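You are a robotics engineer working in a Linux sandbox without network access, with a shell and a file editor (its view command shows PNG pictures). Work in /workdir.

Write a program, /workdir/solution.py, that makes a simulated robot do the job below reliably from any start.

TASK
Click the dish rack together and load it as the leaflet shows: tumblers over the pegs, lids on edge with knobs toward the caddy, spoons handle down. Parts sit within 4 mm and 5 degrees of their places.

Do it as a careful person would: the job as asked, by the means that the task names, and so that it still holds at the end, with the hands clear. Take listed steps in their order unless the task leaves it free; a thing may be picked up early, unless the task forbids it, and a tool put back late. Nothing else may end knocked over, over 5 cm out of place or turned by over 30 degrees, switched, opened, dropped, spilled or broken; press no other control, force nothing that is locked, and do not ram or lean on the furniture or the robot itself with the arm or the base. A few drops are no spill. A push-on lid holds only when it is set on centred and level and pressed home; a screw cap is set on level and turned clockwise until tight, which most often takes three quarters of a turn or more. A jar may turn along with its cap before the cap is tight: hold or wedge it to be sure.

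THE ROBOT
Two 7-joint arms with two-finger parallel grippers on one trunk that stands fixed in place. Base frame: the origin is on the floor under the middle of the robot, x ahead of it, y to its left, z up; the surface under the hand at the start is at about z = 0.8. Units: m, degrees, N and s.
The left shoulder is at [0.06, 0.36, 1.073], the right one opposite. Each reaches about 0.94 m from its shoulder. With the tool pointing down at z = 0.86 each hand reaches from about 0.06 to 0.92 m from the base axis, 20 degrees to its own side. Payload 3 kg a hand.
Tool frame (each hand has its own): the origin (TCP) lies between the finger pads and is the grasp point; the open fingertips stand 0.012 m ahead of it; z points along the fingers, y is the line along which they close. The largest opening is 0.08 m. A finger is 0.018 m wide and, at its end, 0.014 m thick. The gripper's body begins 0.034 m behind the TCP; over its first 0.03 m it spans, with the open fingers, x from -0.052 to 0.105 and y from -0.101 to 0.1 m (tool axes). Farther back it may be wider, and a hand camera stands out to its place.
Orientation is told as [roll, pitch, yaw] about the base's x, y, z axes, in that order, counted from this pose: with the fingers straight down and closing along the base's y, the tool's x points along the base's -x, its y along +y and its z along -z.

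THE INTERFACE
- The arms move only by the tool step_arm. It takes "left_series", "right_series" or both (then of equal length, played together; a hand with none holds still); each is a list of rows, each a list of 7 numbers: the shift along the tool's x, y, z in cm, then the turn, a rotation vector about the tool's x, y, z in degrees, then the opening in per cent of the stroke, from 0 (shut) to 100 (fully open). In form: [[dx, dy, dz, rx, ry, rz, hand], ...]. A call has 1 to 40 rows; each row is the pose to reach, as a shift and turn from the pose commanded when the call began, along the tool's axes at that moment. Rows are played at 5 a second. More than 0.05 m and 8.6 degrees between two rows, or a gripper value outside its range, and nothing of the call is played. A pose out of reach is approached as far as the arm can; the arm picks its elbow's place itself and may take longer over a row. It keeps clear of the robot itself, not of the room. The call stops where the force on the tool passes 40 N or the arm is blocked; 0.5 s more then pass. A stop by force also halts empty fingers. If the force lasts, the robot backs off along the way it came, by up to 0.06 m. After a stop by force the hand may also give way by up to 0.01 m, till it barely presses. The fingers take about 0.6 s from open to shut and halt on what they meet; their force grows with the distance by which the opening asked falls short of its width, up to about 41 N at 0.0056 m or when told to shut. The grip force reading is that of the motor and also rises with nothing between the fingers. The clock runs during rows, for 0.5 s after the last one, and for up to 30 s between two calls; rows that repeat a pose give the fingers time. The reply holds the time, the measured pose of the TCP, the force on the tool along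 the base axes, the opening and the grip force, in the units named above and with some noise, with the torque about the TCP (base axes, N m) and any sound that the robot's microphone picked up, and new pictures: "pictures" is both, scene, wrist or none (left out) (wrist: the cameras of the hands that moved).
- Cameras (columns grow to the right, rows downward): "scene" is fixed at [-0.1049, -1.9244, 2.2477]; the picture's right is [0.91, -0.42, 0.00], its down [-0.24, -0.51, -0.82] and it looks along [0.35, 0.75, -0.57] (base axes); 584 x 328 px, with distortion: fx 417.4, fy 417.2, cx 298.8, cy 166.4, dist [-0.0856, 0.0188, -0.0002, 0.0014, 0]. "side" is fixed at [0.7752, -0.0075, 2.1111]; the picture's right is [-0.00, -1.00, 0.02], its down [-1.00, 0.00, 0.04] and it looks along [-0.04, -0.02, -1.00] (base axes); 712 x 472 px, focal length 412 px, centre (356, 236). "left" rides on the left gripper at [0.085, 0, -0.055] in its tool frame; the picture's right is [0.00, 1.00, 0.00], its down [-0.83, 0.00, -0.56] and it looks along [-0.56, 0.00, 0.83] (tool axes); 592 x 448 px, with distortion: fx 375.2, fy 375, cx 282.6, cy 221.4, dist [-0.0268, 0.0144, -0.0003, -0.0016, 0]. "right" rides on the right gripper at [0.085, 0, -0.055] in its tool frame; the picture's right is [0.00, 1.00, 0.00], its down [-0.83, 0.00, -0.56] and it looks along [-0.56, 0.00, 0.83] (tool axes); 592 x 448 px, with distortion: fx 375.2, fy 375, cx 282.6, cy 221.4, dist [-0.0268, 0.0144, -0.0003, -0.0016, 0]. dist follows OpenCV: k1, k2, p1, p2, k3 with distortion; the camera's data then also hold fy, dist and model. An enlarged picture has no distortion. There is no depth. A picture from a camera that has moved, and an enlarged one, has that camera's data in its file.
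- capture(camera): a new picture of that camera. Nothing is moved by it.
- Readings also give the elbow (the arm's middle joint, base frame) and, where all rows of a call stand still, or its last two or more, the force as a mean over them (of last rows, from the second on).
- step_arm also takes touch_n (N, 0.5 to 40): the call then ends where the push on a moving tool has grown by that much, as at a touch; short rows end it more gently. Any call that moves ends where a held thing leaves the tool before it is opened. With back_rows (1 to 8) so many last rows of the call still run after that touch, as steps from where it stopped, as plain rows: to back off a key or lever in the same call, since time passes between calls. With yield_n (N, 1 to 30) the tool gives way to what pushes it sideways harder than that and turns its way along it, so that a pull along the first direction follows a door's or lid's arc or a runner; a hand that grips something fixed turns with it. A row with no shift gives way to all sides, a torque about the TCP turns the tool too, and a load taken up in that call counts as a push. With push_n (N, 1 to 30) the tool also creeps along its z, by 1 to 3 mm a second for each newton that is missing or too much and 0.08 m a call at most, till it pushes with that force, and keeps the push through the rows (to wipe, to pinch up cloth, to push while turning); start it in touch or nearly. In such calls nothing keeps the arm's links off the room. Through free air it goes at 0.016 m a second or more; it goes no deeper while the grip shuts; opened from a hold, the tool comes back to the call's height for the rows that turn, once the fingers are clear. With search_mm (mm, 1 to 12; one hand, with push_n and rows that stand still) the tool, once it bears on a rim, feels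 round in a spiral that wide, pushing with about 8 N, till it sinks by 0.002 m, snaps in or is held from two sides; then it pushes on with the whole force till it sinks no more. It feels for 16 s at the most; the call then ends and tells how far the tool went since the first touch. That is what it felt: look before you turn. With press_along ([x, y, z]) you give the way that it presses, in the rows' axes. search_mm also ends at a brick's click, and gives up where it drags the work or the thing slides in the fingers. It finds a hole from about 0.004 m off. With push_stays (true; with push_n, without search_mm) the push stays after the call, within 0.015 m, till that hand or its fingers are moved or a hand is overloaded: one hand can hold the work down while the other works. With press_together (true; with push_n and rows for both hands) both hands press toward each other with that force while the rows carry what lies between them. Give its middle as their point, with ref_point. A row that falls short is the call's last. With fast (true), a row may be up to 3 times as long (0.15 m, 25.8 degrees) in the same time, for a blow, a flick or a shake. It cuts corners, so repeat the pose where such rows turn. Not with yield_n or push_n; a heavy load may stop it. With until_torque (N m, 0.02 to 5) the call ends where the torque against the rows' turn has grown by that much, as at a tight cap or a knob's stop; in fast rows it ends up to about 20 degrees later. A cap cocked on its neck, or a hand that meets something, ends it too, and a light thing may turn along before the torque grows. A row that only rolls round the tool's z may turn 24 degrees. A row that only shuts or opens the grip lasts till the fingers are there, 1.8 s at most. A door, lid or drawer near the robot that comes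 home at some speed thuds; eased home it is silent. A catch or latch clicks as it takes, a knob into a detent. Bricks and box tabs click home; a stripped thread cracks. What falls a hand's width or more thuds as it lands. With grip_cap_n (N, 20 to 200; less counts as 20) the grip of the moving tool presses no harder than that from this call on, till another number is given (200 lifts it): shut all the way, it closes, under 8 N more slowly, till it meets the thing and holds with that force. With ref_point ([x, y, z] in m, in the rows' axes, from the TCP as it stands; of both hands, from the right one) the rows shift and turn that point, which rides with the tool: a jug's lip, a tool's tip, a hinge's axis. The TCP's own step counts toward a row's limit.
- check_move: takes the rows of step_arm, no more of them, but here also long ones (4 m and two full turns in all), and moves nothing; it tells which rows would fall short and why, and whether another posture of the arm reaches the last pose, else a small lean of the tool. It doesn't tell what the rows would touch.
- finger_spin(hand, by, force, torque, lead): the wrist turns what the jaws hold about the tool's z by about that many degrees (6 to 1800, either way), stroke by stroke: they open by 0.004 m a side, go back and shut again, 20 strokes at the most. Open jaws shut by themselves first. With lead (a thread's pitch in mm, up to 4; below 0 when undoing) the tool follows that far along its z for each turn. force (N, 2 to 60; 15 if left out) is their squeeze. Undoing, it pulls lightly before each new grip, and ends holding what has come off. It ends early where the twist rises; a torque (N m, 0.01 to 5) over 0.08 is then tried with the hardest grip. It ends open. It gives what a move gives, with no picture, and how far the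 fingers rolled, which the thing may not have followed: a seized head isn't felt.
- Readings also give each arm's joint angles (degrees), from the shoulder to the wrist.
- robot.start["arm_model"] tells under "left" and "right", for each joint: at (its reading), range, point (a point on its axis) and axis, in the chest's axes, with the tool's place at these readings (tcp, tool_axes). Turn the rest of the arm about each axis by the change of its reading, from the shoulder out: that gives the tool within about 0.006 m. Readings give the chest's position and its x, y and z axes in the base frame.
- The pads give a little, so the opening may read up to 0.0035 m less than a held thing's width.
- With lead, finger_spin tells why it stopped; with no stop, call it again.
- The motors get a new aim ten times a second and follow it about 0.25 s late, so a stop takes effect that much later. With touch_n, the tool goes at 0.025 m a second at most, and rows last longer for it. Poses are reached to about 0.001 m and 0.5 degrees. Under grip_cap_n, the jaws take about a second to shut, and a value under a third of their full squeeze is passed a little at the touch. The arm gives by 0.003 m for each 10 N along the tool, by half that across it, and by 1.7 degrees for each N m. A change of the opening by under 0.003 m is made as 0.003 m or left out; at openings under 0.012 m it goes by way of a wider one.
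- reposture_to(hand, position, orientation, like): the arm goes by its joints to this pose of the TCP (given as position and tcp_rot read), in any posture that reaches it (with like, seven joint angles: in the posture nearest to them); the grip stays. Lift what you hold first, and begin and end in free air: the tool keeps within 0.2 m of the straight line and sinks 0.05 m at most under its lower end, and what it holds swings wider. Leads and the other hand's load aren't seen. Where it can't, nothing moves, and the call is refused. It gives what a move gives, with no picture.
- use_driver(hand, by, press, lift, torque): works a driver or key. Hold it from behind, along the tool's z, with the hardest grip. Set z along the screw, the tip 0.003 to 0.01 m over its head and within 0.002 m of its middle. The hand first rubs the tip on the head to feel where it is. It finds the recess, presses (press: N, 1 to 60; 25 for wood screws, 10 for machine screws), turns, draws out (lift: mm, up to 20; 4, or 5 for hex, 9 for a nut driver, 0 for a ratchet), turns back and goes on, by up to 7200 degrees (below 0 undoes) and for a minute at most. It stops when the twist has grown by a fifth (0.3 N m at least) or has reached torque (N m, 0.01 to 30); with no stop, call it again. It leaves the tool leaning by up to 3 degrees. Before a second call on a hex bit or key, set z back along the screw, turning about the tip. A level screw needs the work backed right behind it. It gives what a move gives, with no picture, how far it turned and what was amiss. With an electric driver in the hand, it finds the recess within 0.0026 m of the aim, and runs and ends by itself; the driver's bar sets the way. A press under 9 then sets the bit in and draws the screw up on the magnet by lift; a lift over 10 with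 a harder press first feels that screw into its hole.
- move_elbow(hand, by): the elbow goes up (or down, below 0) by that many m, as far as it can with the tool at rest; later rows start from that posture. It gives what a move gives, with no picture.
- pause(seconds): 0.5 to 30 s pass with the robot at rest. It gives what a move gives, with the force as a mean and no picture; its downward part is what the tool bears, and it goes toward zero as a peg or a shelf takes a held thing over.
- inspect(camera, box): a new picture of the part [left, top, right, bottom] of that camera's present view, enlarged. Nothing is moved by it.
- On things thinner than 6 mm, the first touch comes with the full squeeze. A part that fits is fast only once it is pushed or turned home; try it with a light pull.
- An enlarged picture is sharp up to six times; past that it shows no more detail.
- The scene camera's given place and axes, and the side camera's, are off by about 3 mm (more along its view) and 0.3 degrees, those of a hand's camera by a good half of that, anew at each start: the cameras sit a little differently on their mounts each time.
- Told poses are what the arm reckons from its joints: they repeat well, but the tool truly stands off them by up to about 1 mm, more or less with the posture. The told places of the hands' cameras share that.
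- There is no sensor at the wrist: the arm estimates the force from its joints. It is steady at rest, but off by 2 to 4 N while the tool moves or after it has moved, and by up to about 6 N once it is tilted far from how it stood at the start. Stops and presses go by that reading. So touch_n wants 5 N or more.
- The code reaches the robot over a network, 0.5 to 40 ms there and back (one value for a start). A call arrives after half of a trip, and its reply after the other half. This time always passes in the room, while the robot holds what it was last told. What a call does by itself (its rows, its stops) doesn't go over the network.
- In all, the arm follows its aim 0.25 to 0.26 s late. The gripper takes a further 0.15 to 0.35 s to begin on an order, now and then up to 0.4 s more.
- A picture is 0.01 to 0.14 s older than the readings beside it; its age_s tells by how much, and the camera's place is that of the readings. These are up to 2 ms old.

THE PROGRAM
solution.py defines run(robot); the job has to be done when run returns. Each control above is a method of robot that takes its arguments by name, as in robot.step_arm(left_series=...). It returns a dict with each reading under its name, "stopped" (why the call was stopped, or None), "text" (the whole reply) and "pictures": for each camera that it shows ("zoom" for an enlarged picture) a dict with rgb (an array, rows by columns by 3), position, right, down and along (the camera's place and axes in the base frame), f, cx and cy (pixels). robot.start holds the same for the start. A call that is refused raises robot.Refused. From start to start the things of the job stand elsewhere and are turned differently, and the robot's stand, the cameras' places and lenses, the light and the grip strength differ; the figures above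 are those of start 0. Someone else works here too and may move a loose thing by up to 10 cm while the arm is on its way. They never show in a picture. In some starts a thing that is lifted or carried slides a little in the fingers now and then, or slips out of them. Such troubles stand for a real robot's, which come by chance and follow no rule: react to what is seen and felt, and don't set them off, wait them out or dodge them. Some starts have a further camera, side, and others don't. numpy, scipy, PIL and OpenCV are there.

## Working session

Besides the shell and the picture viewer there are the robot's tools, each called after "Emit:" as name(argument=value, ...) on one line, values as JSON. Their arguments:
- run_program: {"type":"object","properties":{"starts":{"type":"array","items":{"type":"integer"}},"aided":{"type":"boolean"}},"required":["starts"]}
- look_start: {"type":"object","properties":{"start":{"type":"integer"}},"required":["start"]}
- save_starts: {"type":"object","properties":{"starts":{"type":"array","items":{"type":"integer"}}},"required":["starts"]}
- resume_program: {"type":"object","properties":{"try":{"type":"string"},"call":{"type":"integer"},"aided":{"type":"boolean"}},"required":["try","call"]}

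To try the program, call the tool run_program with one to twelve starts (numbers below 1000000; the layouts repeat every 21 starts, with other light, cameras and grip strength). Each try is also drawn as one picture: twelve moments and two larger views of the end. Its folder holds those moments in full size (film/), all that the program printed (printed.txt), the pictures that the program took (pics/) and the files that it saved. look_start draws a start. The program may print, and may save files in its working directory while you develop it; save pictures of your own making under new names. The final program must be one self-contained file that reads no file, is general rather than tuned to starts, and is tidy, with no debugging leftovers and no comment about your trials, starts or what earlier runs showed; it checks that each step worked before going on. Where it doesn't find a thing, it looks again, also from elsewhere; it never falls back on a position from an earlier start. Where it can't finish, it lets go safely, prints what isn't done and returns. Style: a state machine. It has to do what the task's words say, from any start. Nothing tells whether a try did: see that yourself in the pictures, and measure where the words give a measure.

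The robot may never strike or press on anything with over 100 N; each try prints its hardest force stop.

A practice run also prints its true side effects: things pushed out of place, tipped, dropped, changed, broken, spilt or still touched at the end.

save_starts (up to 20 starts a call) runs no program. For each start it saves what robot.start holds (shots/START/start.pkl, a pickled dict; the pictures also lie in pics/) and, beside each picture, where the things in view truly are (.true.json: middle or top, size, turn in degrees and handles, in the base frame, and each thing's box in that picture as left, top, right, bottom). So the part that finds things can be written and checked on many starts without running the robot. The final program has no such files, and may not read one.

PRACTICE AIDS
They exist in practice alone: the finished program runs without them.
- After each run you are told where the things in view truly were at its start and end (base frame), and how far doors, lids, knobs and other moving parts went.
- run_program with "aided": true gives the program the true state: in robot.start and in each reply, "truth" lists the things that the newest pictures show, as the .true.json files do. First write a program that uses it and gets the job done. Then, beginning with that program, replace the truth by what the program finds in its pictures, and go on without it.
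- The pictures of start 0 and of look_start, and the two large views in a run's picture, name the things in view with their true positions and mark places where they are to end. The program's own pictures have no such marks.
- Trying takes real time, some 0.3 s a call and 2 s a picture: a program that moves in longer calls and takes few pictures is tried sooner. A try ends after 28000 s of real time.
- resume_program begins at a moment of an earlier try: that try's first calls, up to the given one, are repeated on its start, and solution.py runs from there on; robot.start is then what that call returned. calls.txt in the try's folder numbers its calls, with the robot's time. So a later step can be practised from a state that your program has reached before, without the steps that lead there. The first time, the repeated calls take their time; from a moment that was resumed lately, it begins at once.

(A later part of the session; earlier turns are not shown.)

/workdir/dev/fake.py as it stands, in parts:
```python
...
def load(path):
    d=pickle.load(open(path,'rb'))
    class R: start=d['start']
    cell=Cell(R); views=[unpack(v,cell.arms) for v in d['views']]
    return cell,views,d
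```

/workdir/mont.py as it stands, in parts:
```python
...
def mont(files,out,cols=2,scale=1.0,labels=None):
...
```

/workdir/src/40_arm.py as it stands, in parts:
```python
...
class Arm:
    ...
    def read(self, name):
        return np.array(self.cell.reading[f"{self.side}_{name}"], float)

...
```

```bash
cd /workdir && cat src/30_kin.py src/40_arm.py
```

```text
# ---------------------------------------------------------------- arm model

def balls(radius, xs, ys, zs):
    return np.array([(x, y, z, radius) for x in xs for y in ys for z in zs], float) / 1000


FINGER = np.vstack([balls(5, (-4, 4), (5, 9), (7, -1, -9)), balls(10, (0,), (12,), (-18,)),
                    balls(12, (0,), (14,), (-28,))])
PALM = np.vstack([balls(21, (0,), range(-80, 81, 20), (-55, -84)), balls(8, (-12, 12), range(-92, 93, 23), (-42,)),
                  balls(13, (-40,), (-6, 6), (-55, -68)), balls(21, (93,), (0,), (-64,)),
                  balls(15, (70,), (0,), (-78,)), balls(15, (46,), (0,), (-88,)),
                  balls(46, (0,), (0,), (-130, -165, -210, -250)), balls(28, (0,), (62,), (-130,))])
CAMERA = pose(0.085, 0, -0.055, ry=-34.2) @ pose(rz=90)
HAND = np.vstack([FINGER, FINGER * (1, -1, 1, 1), PALM])
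SPREAD = np.outer(np.repeat([0.5, -0.5, 0], [len(FINGER), len(FINGER), len(PALM)]), (0, 1, 0))


def hand_balls(T, opening):
    """Centres and radii of balls that fill the gripper, its camera and the wrist."""
    return carry(T, HAND[:, :3] + SPREAD * np.asarray(opening)[..., None, None]), HAND[:, 3]


class Chain:
    """Kinematics of one arm, for many postures at once."""

    def __init__(self, model, chest):
        self.at = np.array(model["at"], float)
        self.low, self.high = np.array(model["range"], float).T
        self.points = carry(chest, model["point"])
        self.axes = unit(np.array(model["axis"]) @ chest[:3, :3].T)
        self.tcp = np.eye(4)
        self.tcp[:3, :3] = Rotation.from_matrix(np.array(model["tool_axes"]).T).as_matrix()
        self.tcp[:3, 3] = model["tcp"]
        self.tcp = chest @ self.tcp
        self.cross = np.array([np.cross(np.eye(3), axis) for axis in self.axes])
        self.shoulder = self.points[0]

    def forward(self, q):
        """Tool poses, and the point and axis of every joint."""
        turn = np.radians(np.atleast_2d(q) - self.at)
        R, p = np.tile(np.eye(3), (len(turn), 1, 1)), np.zeros((len(turn), 3))
        points, axes = np.empty((len(turn), 7, 3)), np.empty((len(turn), 7, 3))
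        for j, K in enumerate(self.cross):
            points[:, j], axes[:, j] = R @ self.points[j] + p, R @ self.axes[j]
            a = turn[:, j, None, None]
            R = R @ (np.eye(3) + np.sin(a) * K + (1 - np.cos(a)) * (K @ K))
            p = points[:, j] - R @ self.points[j]
        T = np.tile(np.eye(4), (len(turn), 1, 1))
        T[:, :3, :3], T[:, :3, 3] = R @ self.tcp[:3, :3], R @ self.tcp[:3, 3] + p
        return T, points, axes

    def link_balls(self, q):
        _, p, a = self.forward(q)
        forearm = a[:, 4] * ((p[:, 3] - p[:, 4]) * a[:, 4]).sum(1, keepdims=True)
        centres = [p[:, 1] + share * (p[:, 2] - p[:, 1]) for share in (0.3, 0.65, 1.0)]
        for side in (-0.055, 0.055):
            centres += [p[:, 3] + side * a[:, 3]] + [p[:, 4] + side * a[:, 5] + share * forearm for share in (0, 0.18)]
        centres += [p[:, 4] + share * forearm for share in (0, 0.36, 0.54, 0.72, 0.9)]
        return np.stack(centres, 1), np.full(len(centres), 0.072)

    def linearise(self, targets, q):
        T, points, axes = self.forward(q)
        turn = Rotation.from_matrix(targets[:, :3, :3] @ T[:, :3, :3].swapaxes(1, 2)).as_rotvec()
        error = np.c_[targets[:, :3, 3] - T[:, :3, 3], 0.25 * turn]
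        return error, np.concatenate([np.cross(axes, T[:, None, :3, 3] - points), 0.25 * axes], 2)

    def awkward(self, q):
        """The cost of nearing joint limits or a dropped elbow, and its slope."""
        over, under = np.exp((q - self.high) / 14), np.exp((self.low - q) / 14)
        weight = np.array([0, 0, 0.6, 0, 0.15, 0, 0]) / 90 ** 2
        return (3 * (over + under) + weight * q * q).sum(1), 3 * (over - under) / 14 + 2 * weight * q

    def solve(self, targets, q, steps=5, relax=0):
        """Postures for the tool poses, going on from q, and their costs (infinite where they fail)."""
        for step in range(steps + relax):
            error, J = self.linearise(targets, q)
            error *= 0.1 / np.maximum(norm(error, axis=1, keepdims=True), 0.1)
            drift = np.clip(-15 * self.awkward(q)[1], -0.15, 0.15) * (step < relax)
            error -= (drift[:, None] @ J)[:, 0]
            damping = (3e-3 if step < relax / 2 else 2e-5) * np.eye(6)
            move = (J @ np.linalg.solve(J.swapaxes(1, 2) @ J + damping, error[..., None]))[..., 0] + drift
            q = np.clip(q + np.degrees(np.clip(move, -0.5, 0.5)), self.low + 4, self.high - 4)
        error, J = self.linearise(targets, q)
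        agility = np.sqrt(np.abs(np.linalg.eigvalsh(J.swapaxes(1, 2) @ J)[:, 0]))
        cost = self.awkward(q)[0] + (0.03 / (agility + 1e-6)) ** 2
        return q, np.where((norm(error, axis=1) < 5e-4) & (agility > 0.02), cost, np.inf)

    def postures(self, targets):
        """Several solutions for each tool pose, as arrays over poses and seeds."""
        seeds = np.array([(0, 20, elbow, 100, -elbow, 70, roll) for elbow in (-35, 35) for roll in (-150, -45, 60)],
                         float)
        q = np.tile(seeds, (len(targets), 1, 1))
        wrist = targets[:, :3, 3] - 0.2 * targets[:, :3, 2] - self.shoulder
        q[..., 0] = np.degrees(np.arctan2(wrist[:, 1:2], wrist[:, :1])) - 0.8 * seeds[:, 2]
        q, cost = self.solve(np.repeat(targets, len(seeds), 0), q.reshape(-1, 7), relax=24)
        return q.reshape(len(targets), -1, 7), cost.reshape(len(targets), -1)


# ---------------------------------------------------------------- planning and moving

class Cell:
    """The robot, its latest readings and what is known to stand on the table."""

    def __init__(self, robot):
        self.robot = robot
        self.reading = robot.start
        self.things = []
        self.arms = [Arm(self, side) for side in ("left", "right")]

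    def call(self, control, **arguments):
        self.reading = getattr(self.robot, control)(**arguments)
        for arm in self.arms:
            if arm.load:
                arm.load.T = arm.T @ arm.held
        return self.reading

    def gaps(self, centres, radii, skip=(), floor=True):
        """The smallest gap to the room and its things, for each set of balls."""
        gap = np.minimum(LEFT_WALL - centres[..., 1], BACK_WALL - centres[..., 0])
        if floor:
            gap = np.minimum(gap, centres[..., 2] - TABLE)
        within = np.max(radii) + 0.04
        low, high = centres.reshape(-1, 3).min(0) - within, centres.reshape(-1, 3).max(0) + within
        for thing in self.things:
            corners = carry(thing.T, thing.kind.solid.corners)
            if thing not in skip and (corners.max(0) > low).all() and (corners.min(0) < high).all():
                gap = np.minimum(gap, thing.kind.solid.distance(carry(inv(thing.T), centres), within))
        return np.minimum((gap - radii).min(-1), 0.04)


@dataclass
class Visit:
    """A straight way down to or up from a grip: the hovers of the empty and the loaded hand, and their postures."""
    contact: np.ndarray
    empty: np.ndarray
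    q_empty: np.ndarray
    q_loaded: np.ndarray


class Arm:
    def __init__(self, cell, side):
        start = cell.robot.start
        chest = pose(*start["chest position"])
        chest[:3, :3] = np.array(start["chest axes"]).T
        self.cell, self.side = cell, side
        self.chain = Chain(start["arm_model"][side], chest)
        self.home = np.array([0, -45, 0, 135, 0, 80, 0], float)
        self.opening = 0.08
        self.load, self.held = None, None
        self.mount, self.table_tone = np.eye(4), np.zeros(3, np.float32)

    def read(self, name):
        return np.array(self.cell.reading[f"{self.side}_{name}"], float)

    @property
    def T(self):
        return pose(*self.read("position"), *self.read("tcp_rot")) @ pose(ry=180)

    @property
    def q(self):
        return self.read("joint angles")

    @property
    def width(self):
        return float(self.read("grip_width"))

    @property
    def other(self):
        return next(arm for arm in self.cell.arms if arm is not self)

    def body(self, q):
        """Balls that fill the arm in these postures."""
        hand, links = hand_balls(self.chain.forward(q)[0], self.width), self.chain.link_balls(q)
        return np.concatenate([hand[0], links[0]], 1), np.r_[hand[1], links[1]]

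    def gaps(self, q):
        """How far the arm and its load stay from everything, the other arm included, in each posture."""
        centres, radii = self.body(q)
        if self.load:
            skin = carry(self.chain.forward(q)[0] @ self.held, self.load.kind.solid.skin)
            centres, radii = np.concatenate([centres, skin], 1), np.r_[radii, np.zeros(skin.shape[1])]
        theirs, sizes = (part[..., 2 * len(FINGER)::2, :] if part.ndim == 3 else part[2 * len(FINGER)::2]
                         for part in self.other.body(self.other.q))
        between = cdist(centres.reshape(-1, 3), theirs[0]) - sizes
        between = (between.min(1).reshape(len(centres), -1) - radii).min(1) - 0.02
        return np.minimum(self.cell.gaps(centres, radii, skip=[self.load]), between)

    # -- choosing grips

    def visits(self, thing, grips, places, lift, touching=()):
        """Costs and visits for every grip at every place of the thing; touching names what it may rub on there."""
        cell, solid = self.cell, thing.kind.solid
        shape = (len(grips), len(places))
        places = np.tile(places, (len(grips), 1, 1))
        contact = places @ np.repeat([grip.T for grip in grips], shape[1], 0)
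        opening, width = np.repeat([(grip.opening, grip.width) for grip in grips], shape[1], 0).T
        cost = np.full(len(contact), np.inf)
        found = np.full(len(contact), None)
        wrist = contact[:, :3, 3] - 0.21 * contact[:, :3, 2]
        live = np.flatnonzero((norm(wrist - self.chain.shoulder, axis=1) < 0.82) & (contact[:, 2, 2] < 0.1))

        def hand_gap(way):
            gap = np.full(len(live), np.inf)
            for share in (0, 0.15, 0.35, 0.65, 1):
                centres, radii = hand_balls(shifted(contact[live], share * way), opening[live])
                own = solid.distance(carry(inv(places[live]), centres), 0.06) - radii
                gap = np.minimum(gap, np.where(own.min(1) > 0, cell.gaps(centres, radii, [thing]), -1))
            return gap

        if len(live):
            ways = np.stack([np.tile((0, 0, 0.1), (len(live), 1)), -0.1 * contact[live, :3, 2]])
            gaps = np.stack([hand_gap(way) for way in ways])
            pick = (gaps[1] > gaps[0] + 0.001).astype(int), np.arange(len(live))
            clear = gaps[pick] > 0.001
            live, way, gap = live[clear], ways[pick][clear], gaps[pick][clear]
        if len(live):
            q, costs = self.chain.postures(contact[live])
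            links = cell.gaps(*self.chain.link_balls(q.reshape(-1, 7)), [thing]).reshape(costs.shape)
            costs = costs + np.where(links > 0.005, np.exp(-links / 0.015), np.inf)
            q, total, ends = q[np.arange(len(q)), costs.argmin(1)], costs.min(1), []
            for offset in (way, np.array([0, 0, lift])):
                end = q
                for share in (0.5, 1):
                    end, extra = self.chain.solve(shifted(contact[live], share * offset), end)
                    total = total + 0.15 * extra
                ends.append(end)
            for share in (0.2, 0.6, 1):
                gap = np.minimum(gap, cell.gaps(*hand_balls(raised(contact[live], share * lift), width[live]), [thing]))
                skin = carry(raised(places[live], share * lift), solid.skin)
                total[cell.gaps(skin, 0.0, [thing, *touching], floor=False) < 0.001] = np.inf
            cost[live] = total + np.where(gap > 0.001, 3 * np.exp(-gap / 0.005), np.inf)
            for k, n in enumerate(live):
                found[n] = Visit(contact[n], shifted(contact[n], way[k]), ends[0][k], ends[1][k])
        return cost.reshape(shape), found.reshape(shape)

    # -- moving

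    def passable(self, a, b, margin):
        share = np.linspace(0, 1, int(np.abs(b - a).max() / 2.5) + 4)[:, None]
        q = a + share * (b - a)
        tcp = self.chain.forward(q)[0][:, :3, 3]
        straight = tcp[0] + share * (tcp[-1] - tcp[0])
        if norm(tcp - straight, axis=1).max() > 0.16 or tcp[:, 2].min() < straight[:, 2].min() - 0.04:
            return False
        gaps = self.gaps(q)
        away = norm(np.stack([q - a, q - b]), axis=2)
        return (gaps >= np.minimum(margin, (gaps[[0, -1], None] - 0.002 + 0.0005 * away).min(0))).all()

    def route(self, goal, barred):
        """Postures to pass on the way to the goal, by a lazy search among raised and scattered ones."""
        start = self.q
        if not barred and self.passable(start, goal, 0.025):
            return [goal]
        nodes = [start, goal]
        for q in (start, goal):
            T = self.chain.forward(q)[0]
            for _ in range(4):
                T = shifted(T, (0, 0, 0.06))
                q = self.chain.solve(T, np.atleast_2d(q), steps=8)[0][0]
                nodes.append(q)
        rng = np.random.default_rng(len(barred))
        nodes += list(rng.dirichlet(np.ones(3), 40) @ np.array([nodes[5], nodes[9], self.home])
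                      + rng.normal(0, 12, (40, 7)))
        nodes = np.clip(nodes, self.chain.low + 4, self.chain.high - 4)
        nodes = nodes[(self.gaps(nodes) > 0.012) | (np.arange(len(nodes)) < 2)]
        for margin in (0.025, 0.008):
            length = cdist(nodes, nodes) + 30
            for a, b in barred:
                length[np.ix_(norm(nodes - a, axis=1) < 3, norm(nodes - b, axis=1) < 3)] = 0
            checked = set()
            for _ in range(250):
                before = dijkstra(length, indices=0, return_predecessors=True)[1]
                path = [1]
                while path[0] > 0:
                    path.insert(0, before[path[0]])
                if path[0] < 0:
                    break
                legs = [leg for leg in zip(path, path[1:]) if leg not in checked]
                blocked = next((leg for leg in legs if not self.passable(*nodes[list(leg)], margin)), None)
                if blocked is None:
                    return list(nodes[path[1:]])
                checked.update(legs[:legs.index(blocked)])
                length[blocked] = 0
        raise Trouble(f"the {self.side} arm finds no free way")

    def travel(self, goal):
        """Go to a posture through free air."""
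        barred = []
        while np.abs(self.q - goal).max() > 0.5:
            if len(barred) > 5:
                raise Trouble(f"the {self.side} arm refuses every way")
            for q in self.route(goal, barred):
                T = self.chain.forward(q)[0][0]
                try:
                    reply = self.cell.call("reposture_to", hand=self.side, position=T[:3, 3].tolist(),
                                           orientation=roll_pitch_yaw(T), like=q.tolist())
                except self.cell.robot.Refused:
                    barred.append((self.q, q))
                    break
                if reply["stopped"]:
                    raise Trouble(f"the {self.side} arm was stopped: {reply['stopped']}")
            else:
                return

    def step(self, step, pace=0.04, hold=0, **options):
        """Move by a six-vector in the tool's axes from the commanded pose."""
        count = math.ceil(max(norm(step[:3]) / pace, norm(step[3:]) / (3 * pace), 1e-3))
        count = min(count, 40 - hold)
        rows = [[*(100 * step[:3] * share), *np.degrees(step[3:] * share), 1250 * self.opening]
                for share in np.minimum(np.arange(1, count + hold + 1) / count, 1)]
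        options.setdefault("pictures", "none")
        return self.cell.call("step_arm", **{f"{self.side}_series": np.array(rows).tolist()}, **options)

    def line(self, target, **options):
        return self.step(untwist(inv(self.T) @ target), **options)

    def nudge(self, offset, **options):
        return self.step(np.r_[np.asarray(offset) @ self.T[:3, :3], 0, 0, 0], **options)

    def set_jaws(self, opening, **options):
        self.opening = opening
        return self.step(np.zeros(6), **options)

    # -- looking

    def look(self):
        picture = self.cell.robot.capture(camera=self.side)["pictures"][self.side]
        own, theirs = hand_balls(self.T, self.width), self.other.body(self.other.q)
        fingers = 2 * len(FINGER)
        return View(picture, self, (np.vstack([own[0][:fingers], theirs[0][0]]), np.r_[own[1][:fingers], theirs[1]]))

    def viewpoint(self, target, stances):
        """The best posture to look at a point from; stances are (distance, azimuth, elevation, roll, handicap)."""
        cameras = np.array([pose(*target, ry=90 + elevation, rz=azimuth) @ pose(z=-distance, rz=90 + roll)
                            for distance, azimuth, elevation, roll, _ in stances])
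        q, cost = self.chain.postures(cameras @ inv(CAMERA))
        cost = (cost + np.array(stances)[:, 4:] + np.abs(q - self.q).max(-1) / 400).ravel()
        for k in np.argsort(cost)[:np.isfinite(cost).sum()]:
            if self.gaps(q.reshape(-1, 7)[k])[0] > 0.02:
                return q.reshape(-1, 7)[k]
        return None
```

```bash
cd /workdir && cat dev/spy.py dev/fake.py dev/t9.py dev/e6.py; cat mk.sh mont.py
```

```text
import time as _time, pickle as _pickle
class Spy:
    def __init__(s, robot, quiet=False):
        s._r = robot; s.start = robot.start; s.Refused = robot.Refused; s.n = 0; s.quiet = quiet; s.truth=[]
    def __getattr__(s, name):
        def f(**kw):
            try: l = getattr(s._r, name)(**kw)
            except s.Refused as e:
                print('   REFUSED', name, str(e)[:300]); raise
            s.n += 1
            if 'truth' in l and l.get('pictures'): s.truth = l['truth']
            h = kw.get('hand') or ('left' if 'left_series' in kw else 'right' if 'right_series' in kw else None)
            if name == 'pause': h = getattr(s, 'h', 'right')
            if h and name != 'check_move':
                s.h = h
                extra = [x[:160] for x in l['text'].split('\n') if not x.startswith(('left_', 'right_', 'chest', 'time_s', 'pictures', 'left joints', 'right joints', 'stops so far', 'truth'))]
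                if not s.quiet or extra:
                    print(f"#{s.n} t={l['time_s']} {h[0]} {name[:4]} p={l[h+'_position']} r={l[h+'_tcp_rot']} F={l[h+'_force']} w={l[h+'_grip_width']}" + (f" T={l[h+'_torque']}" if name == 'pause' else '') + (f" dq={np.abs(np.array(l[h+'_joint angles'])-kw['like']).max():.0f}" if 'like' in kw else ''), *extra)
            return l
        return f
def truth(cell, name, cam='side'):
    r = cell.robot.capture(camera=cam); out = [t for t in r.get('truth', []) if name in t['name']]
    for t in out: print('   TRUTH', t['name'], t['centre'], t['yaw'], t['tilt'], t['foot_top_z'])
    return out
def from_truth(t):
    n, c, yaw = t['name'], t['centre'], t['yaw']
    if n == 'rack base': return Thing(BASE, pose(c[0], c[1], c[2]-0.029, rz=yaw))
    if n == 'rack basket': return Thing(BASKET, pose(c[0], c[1], c[2]-0.037, rz=yaw-180))
    if n == 'spoon caddy': return Thing(CADDY, pose(c[0], c[1], c[2]-0.042, rz=yaw))
    if 'tumbler' in n: return Thing(TUMBLER, pose(c[0], c[1], c[2]-0.040))
    if 'lid' in n: return Thing(LARGE_LID if 'large' in n else SMALL_LID, pose(c[0], c[1], c[2]-0.019))
    if 'spoon' in n: return Thing(SPOON, pose(c[0], c[1], c[2], rz=yaw) @ pose(rx=90) @ pose(z=-0.079))
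def rpy6(T): return np.round(T[:3,3]*1000,1), np.round(Rotation.from_matrix(T[:3,:3]).as_euler('xyz',degrees=True),1)
def overlay(view, items, name=None, gain=0.7):
    im=(255*(view.rgb/255.)**gain).astype(np.uint8); im=cv2.resize(im,None,fx=2,fy=2,interpolation=cv2.INTER_CUBIC)
    for kind,T,others in items:
        for (pieces,paint),col in zip(kind.marks,[(0,255,0),(255,0,255),(255,255,0)]):
            P,n=outline(view,pieces,T,others)
            for u,v in view.project(carry(T,P))*2+0.5: cv2.circle(im,(int(round(u*4)),int(round(v*4))),3,col,-1,cv2.LINE_AA,2)
    im=np.ascontiguousarray(im[::-1,::-1])
    if name: cv2.imwrite(name,im[...,::-1],[cv2.IMWRITE_JPEG_QUALITY,88])
    return im
def pack(v):
    d=dict(v.__dict__); d['arm']=v.arm.side; d['tone']=v.arm.table_tone; d['mount']=v.arm.mount; d['robot_depth']=v.robot_depth.astype(np.float16); return d
def unpack(d,arms):
    v=View.__new__(View); v.__dict__.update(d); v.arm=[a for a in arms if a.side==d['arm']][0]; v.robot_depth=v.robot_depth.astype(np.float32); return v
SURVEY = {
    "left": [((0.55, 0.33), 0.46, 0, 70, 0), ((0.86, 0.33), 0.50, 10, 62, 180), ((0.83, 0.08), 0.50, -25, 55, 0),
             ((0.55, 0.10), 0.42, -80, 68, 0), ((0.68, 0.27), 0.36, 0, 80, 90)],
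    "right": [((0.57, -0.52), 0.46, 0, 70, 0), ((0.80, -0.52), 0.46, -10, 65, 180), ((0.83, -0.18), 0.50, 25, 55, 0),
              ((0.57, -0.15), 0.42, 80, 68, 0), ((0.62, -0.33), 0.36, 0, 80, -90)],
}
FOG = Kind("unseen things", Solid([block((380, 1200), (-900, 640), (0, 160)), block((950, 1200), (-900, -150), (0, 320))], 0.3), [], [])
def survey(cell):
    keep=cell.things; cell.things=[Thing(FOG,pose(z=TABLE))]; views=[]
    for arm in cell.arms:
        arm.other.travel(arm.other.home)
        for xy,d,az,el,roll in SURVEY[arm.side]:
            q=arm.viewpoint((*xy,TABLE),[(d,az,el,roll+r,abs(r)/30) for r in (0,-30,30,-60,60)])
            if q is None: print('no viewpoint',xy); continue
            arm.travel(q); views.append(arm.look())
    cell.things=keep
    return views
import pickle,glob,json,time,sys
for f in sorted(glob.glob('/workdir/src/*.py')): exec(compile(open(f).read(),f,'exec'))
exec(open('/workdir/dev/spy.py').read())
np.set_printoptions(precision=3,suppress=True,linewidth=170)
class Fake:
    class Refused(Exception): pass
    def __init__(s,n):
        s.start=pickle.load(open(f'/workdir/shots/{n}/start.pkl','rb')); s.l=dict(s.start)
        s.start['truth']=json.load(open(glob.glob(f'/workdir/shots/{n}/pics/*side.true.json')[0]))['things']
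from mont import mont
def load(path):
    d=pickle.load(open(path,'rb'))
    class R: start=d['start']
    cell=Cell(R); views=[unpack(v,cell.arms) for v in d['views']]
    return cell,views,d
exec(open('dev/fake.py').read())
for s in map(int,sys.argv[1:]):
    cell,views,d=load(f'sv/{s}.pkl'); t=time.time(); balance(views,cell.arms); calibrate(views,cell.arms); scan=Scan(views); tr=[from_truth(x) for x in d['truth']]
    print('start',s,cell.arms[0].table_tone,cell.arms[1].table_tone,'%.1f'%(time.time()-t))
    for kind,n in ((MAT,1),(LEAFLET,1),(BASE,1),(BASKET,1),(CADDY,1),(HOLDER,1),(PANEL,2),(LARGE_LID,2),(SMALL_LID,2),(TUMBLER,6),(SPOON,5)):
        t=time.time(); c=scan.candidates(kind,0); out=[]
        for sc,T in c[:n+2]:
            e=min([norm(x.middle[:2]-carry(T,kind.solid.middle)[:2]) for x in tr if x.kind is kind],default=None)
            out.append(f'{sc:.2f}@'+(f'{e*1000:.0f}' if e is not None and e<0.03 else f'({T[0,3]:.2f},{T[1,3]:.2f})'))
        print(' ',kind.name,'%.1fs'%(time.time()-t),*out)
def run(robot):
    cell=Cell(Spy(robot,quiet=True))
    views=survey(cell)
    cell.arms[1].travel(cell.arms[1].home)
    tr=cell.robot.capture(camera='scene').get('truth')
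    _pickle.dump(dict(views=[pack(v) for v in views],truth=robot.start['truth'],truth2=tr,start={k:v for k,v in robot.start.items() if k!='pictures'}),open('survey.pkl','wb'))
#!/bin/bash
cat src/*.py "$@" > solution.py
import sys
from PIL import Image, ImageDraw
def mont(files,out,cols=2,scale=1.0,labels=None):
    ims=[Image.open(f).convert('RGB') if isinstance(f,str) else Image.fromarray(f) for f in files]
    ims=[i.resize((int(i.width*scale),int(i.height*scale)),Image.LANCZOS) for i in ims]
    w=max(i.width for i in ims);h=max(i.height for i in ims)
    rows=(len(ims)+cols-1)//cols
    M=Image.new('RGB',(w*cols,h*rows))
    for k,i in enumerate(ims):
        M.paste(i,((k%cols)*w,(k//cols)*h))
        l=labels[k] if labels else (files[k][-28:] if isinstance(files[k],str) else str(k))
        ImageDraw.Draw(M).text(((k%cols)*w+3,(k//cols)*h+3),str(l),fill=(255,255,0))
    M.save(out)
if __name__=='__main__':
    mont(sys.argv[4:],sys.argv[1],int(sys.argv[2]),float(sys.argv[3]))
```

```bash
cd /workdir && cat dev/exp.py; cat dev/e12.py; ls runs
```

```text
def twins(kind,T): return np.array([T@pose(rz=a) for a in kind.twins])
def choose(cell,thing,goal,arms,touching=(),lift=None,grips=None,on=()):
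    best=(np.inf,); grips=grips or thing.kind.grips
    for arm in arms:
        starts,ends=twins(thing.kind,thing.T),twins(thing.kind,goal)
        a,va=arm.visits(thing,grips,starts,thing.kind.lift,on); b,vb=arm.visits(thing,grips,ends,lift or thing.kind.lift,touching)
        c=a.min(1)+b.min(1)+[g.cost for g in grips]; g=c.argmin()
        if c[g]<best[0]: i,j=a[g].argmin(),b[g].argmin(); best=(c[g],arm,grips[g],starts[i],va[g,i],ends[j],vb[g,j],g)
    print('CHOOSE',thing.kind.name,round(best[0],2),best[1].side if len(best)>1 else None,best[-1])
    return best[1:7]
def others(cell,th): return [t for t in cell.things if t is not th]
NP=[0]
def refit(cell,views,th,slack,frame=None,tag='',keep=True):
    fr=pose(*carry(th.T,th.kind.solid.middle)) if frame is None else frame
    m=fit(views,MARKS[th.kind],th.T,slack,others(cell,th),fr)
    d=untwist(inv(fr)@m.T@inv(th.T)@fr)
    print(f'   FIT {tag} {th.kind.name} d={np.round(d[:3]*1000,1)} {np.round(np.degrees(d[3:]),1)} sup={m.support:.2f} n={m.points}')
    if keep: th.T=m.T
    return m
def snap(cell,view,name):
    NP[0]+=1; overlay(view,[(t.kind,t.T,others(cell,t)) for t in cell.things if t.kind in MARKS],f'o{NP[0]:02d}_{name}.jpg')
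    _pickle.dump(dict(view=pack(view),things=[(t.kind.name,t.T) for t in cell.things],tool=view.arm.T),open(f'o{NP[0]:02d}_{name}.pkl','wb'))
def pick(cell,arm,th,grip,start,visit):
    th.T=start
    if arm.opening<0.079: arm.set_jaws(0.08)
    arm.travel(visit.q_empty); v=arm.look(); refit(cell,[v],th,(0.005,0.005,0.0005,0.3,0.3,3),tag='hover')
    contact=th.T@grip.T; way=visit.empty[:3,3]-visit.contact[:3,3]
    arm.opening=grip.opening; arm.line(shifted(contact,0.3*way),pace=0.025); arm.line(contact,touch_n=10); arm.set_jaws(0)
    arm.load,arm.held=th,inv(arm.T)@th.T
    arm.nudge((0,0,0.01),pace=0.01); arm.nudge((0,0,th.kind.lift-0.01),pace=0.03)
def inhand(cell,arm,views,slack=(0.004,0.001,0.004,1,5,1),tag='',keep=True):
    m=refit(cell,views,arm.load,slack,arm.T,'inhand '+tag,keep)
    if keep: arm.held=inv(arm.T)@m.T
def watch(cell,arm,target,az,els=(25,35),dist=0.42):
    q=arm.viewpoint(target,[(dist,az+a,el,0,abs(a)/60) for a in (0,-15,15,-30,30) for el in els]); arm.travel(q); return arm.look()
def release(cell,arm,grip,visit):
    arm.load=None; arm.set_jaws(grip.opening); arm.nudge(visit.empty[:3,3]-visit.contact[:3,3],pace=0.025)
def save(cell,name):
    _pickle.dump(dict(things=[(t.kind.name,t.T) for t in cell.things],arms=[(a.mount,a.opening,a.held,cell.things.index(a.load) if a.load else None) for a in cell.arms],start={k:v for k,v in cell.start0.items() if k!='pictures'}),open(name+'.pkl','wb')); print('SAVED',name,'after call',cell.robot.n)
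def restore(robot,path,quiet=False):
    d=_pickle.load(open(path,'rb')); spy=Spy(robot,quiet); spy.start=d['start']; cell=Cell(spy); cell.reading=robot.start; cell.start0=d['start']
    kinds={k.name:k for k in globals().values() if isinstance(k,Kind)}
    cell.things=[Thing(kinds[n],T) for n,T in d['things']]
    for a,(m,o,h,l) in zip(cell.arms,d['arms']): a.mount,a.opening,a.held,a.load=m,o,h,(None if l is None else cell.things[l])
    return cell
def register(cell,view,anchor):
    m=refit(cell,[view],anchor,(0.002,0.002,0.001,0.15,0.15,0.3),tag='reg',keep=False)
    view.told=anchor.T@inv(m.T)@view.told
def press(cell,arm,n=12,dz=0.002):
    total=0
    for k in range(n):
        r=arm.nudge((0,0,-dz),hold=1); total+=dz
        if r['stopped']: total=0
        if 'snap' in r['text'] or r['stopped']: break
    return total
def goto(arm,T):
    q,c=arm.chain.postures(np.array([T])); k=c[0].argmin(); assert np.isfinite(c[0,k]) and arm.gaps(q[0,k])[0]>0.003,(c,arm.gaps(q[0,k])); arm.travel(q[0,k])
def inhand2(cell,arm,views,slack=(0.003,0.001,0.003,1,5,1),tag=''):
    th=arm.load; T0=th.T; ms=[fit(views,MARKS[th.kind],arm.T@pose(ry=a)@inv(arm.T)@T0,slack,others(cell,th),arm.T) for a in (0,-5,5,-10,10)]
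    m=max(ms,key=lambda m:m.support); d=untwist(inv(arm.T)@m.T@inv(T0)@arm.T)
    print(f'   INHAND {tag} d={np.round(d[:3]*1000,1)} {np.round(np.degrees(d[3:]),1)} sup={[round(m.support,2) for m in ms]}')
    th.T=m.T; arm.held=inv(arm.T)@m.T
def run(robot):
    cell=restore(robot,'/workdir/runs/019_start3/d.pkl'); L,R=cell.arms
    of=lambda k:[t for t in cell.things if t.kind is k]
    base,bk,cd=of(BASE)[0],of(BASKET)[0],of(CADDY)[0]; cell.robot.quiet=True
    for y,lid in zip(LID_SLOTS,of(LARGE_LID)+of(SMALL_LID)): lid.T=bk.T@pose(0,(y-3.5)/1000,0.0985 if lid.kind is LARGE_LID else 0.0813,rx=94)
    arm,grip,start,va,end,vb=choose(cell,cd,pose(0.6,0.2,0.8,rz=90),[L])
    pick(cell,arm,cd,grip,start,va); print(arm.width); arm.travel(vb.q_loaded); v=arm.look(); inhand2(cell,arm,[v]); snap(cell,v,'caddy')
    arm.line(raised(end@inv(arm.held),0.01)); arm.line(raised(end@inv(arm.held),-0.003),touch_n=7); release(cell,arm,grip,vb); cd.T=end; truth(cell,'caddy')
    try: arm,grip,start,va,end,vb=choose(cell,cd,bk.T@pose(0,-0.155,0.019),[R],[bk])
    except ValueError:
        arm,grip,start,va,end,vb=choose(cell,cd,pose(0.52,0.17,0.83,rz=-30),[L]); return
    L.travel(L.home)
    pick(cell,arm,cd,grip,start,va); print(arm.width); arm.travel(vb.q_loaded); arm.line(raised(end@inv(arm.held),0.065)); v=arm.look(); inhand2(cell,arm,[v]); m=refit(cell,[v],bk,(0.003,0.003,0.001,0.2,0.2,1),keep=False); snap(cell,v,'caddy')
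    end=m.T@inv(bk.T)@end; contact=end@inv(arm.held); print('contact',rpy6(contact)[0]); cell.robot.quiet=False
    arm.line(raised(contact,0.065)); arm.line(raised(contact,-0.004),touch_n=7); total=press(cell,arm,4,0.004); arm.nudge((0,0,0.8*total)); cell.robot.quiet=True
    release(cell,arm,grip,vb); cd.T=end; v=arm.look(); refit(cell,[v],cd,(0.003,0.003,0.003,1,1,1)); snap(cell,v,'caddyset'); truth(cell,'caddy'); R.travel(R.home); save(cell,'e')
    for x,sp in zip((80,40,0),of(SPOON)):
        arm,grip,start,va,end,vb=choose(cell,sp,cd.T@pose(x/1000,0,0.014,rz=180 if cd.T[0,0]>0 else 0),[R],[cd])
        pick(cell,arm,sp,grip,start,va); print(arm.width); arm.travel(vb.q_loaded); arm.line(raised(end@inv(arm.held),0.08)); v=arm.look(); inhand2(cell,arm,[v]); m=refit(cell,[v],cd,(0.003,0.003,0.003,0.3,0.3,1),keep=False); snap(cell,v,'spoon')
        contact=end@inv(arm.held); print('contact',rpy6(contact)[0]); cell.robot.quiet=False
        arm.line(raised(contact,0.02)); arm.line(contact,touch_n=7); cell.robot.quiet=True; release(cell,arm,grip,vb); sp.T=end; v=arm.look(); snap(cell,v,'spoonset')
    R.travel(R.home); truth(cell,'spoon'); save(cell,'f')
003_start0
004_start3
005_start3
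006_start3
007_start3
008_start3
009_start3
010_start3
010_start6
011_start3
012_start3
013_start3
014_start3
015_start3
016_start3
017_start3
018_start3
019_start3
020_start3
021_start3
022_start0
022_start1
022_start10
022_start2
022_start4
022_start5
022_start7
022_start8
```

View /workdir/start0/pics/000_side.png

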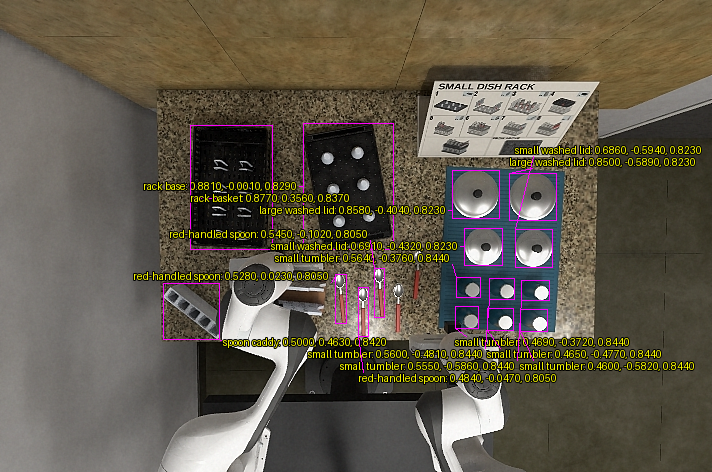

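View /workdir/start0/pics/000_scene.png

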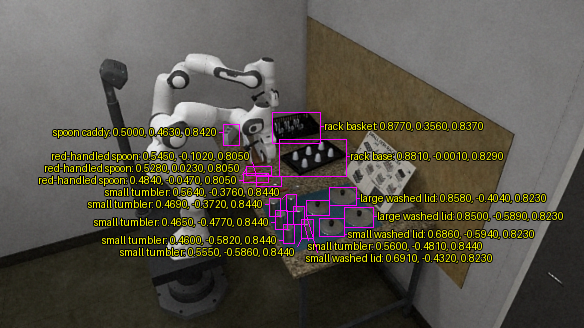

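```bash
cd /workdir && cat > dev/t10.py <<'EOF'
exec(open('dev/fake.py').read())
s=int(sys.argv[1])
cell,views,d=load(f'sv/{s}.pkl')
mont([(255*(v.rgb/255.)**0.8).astype(np.uint8) for v in views],'v/sv.png',4,0.7)
EOF
python dev/t10.py 5
```

```text
(no output)
```

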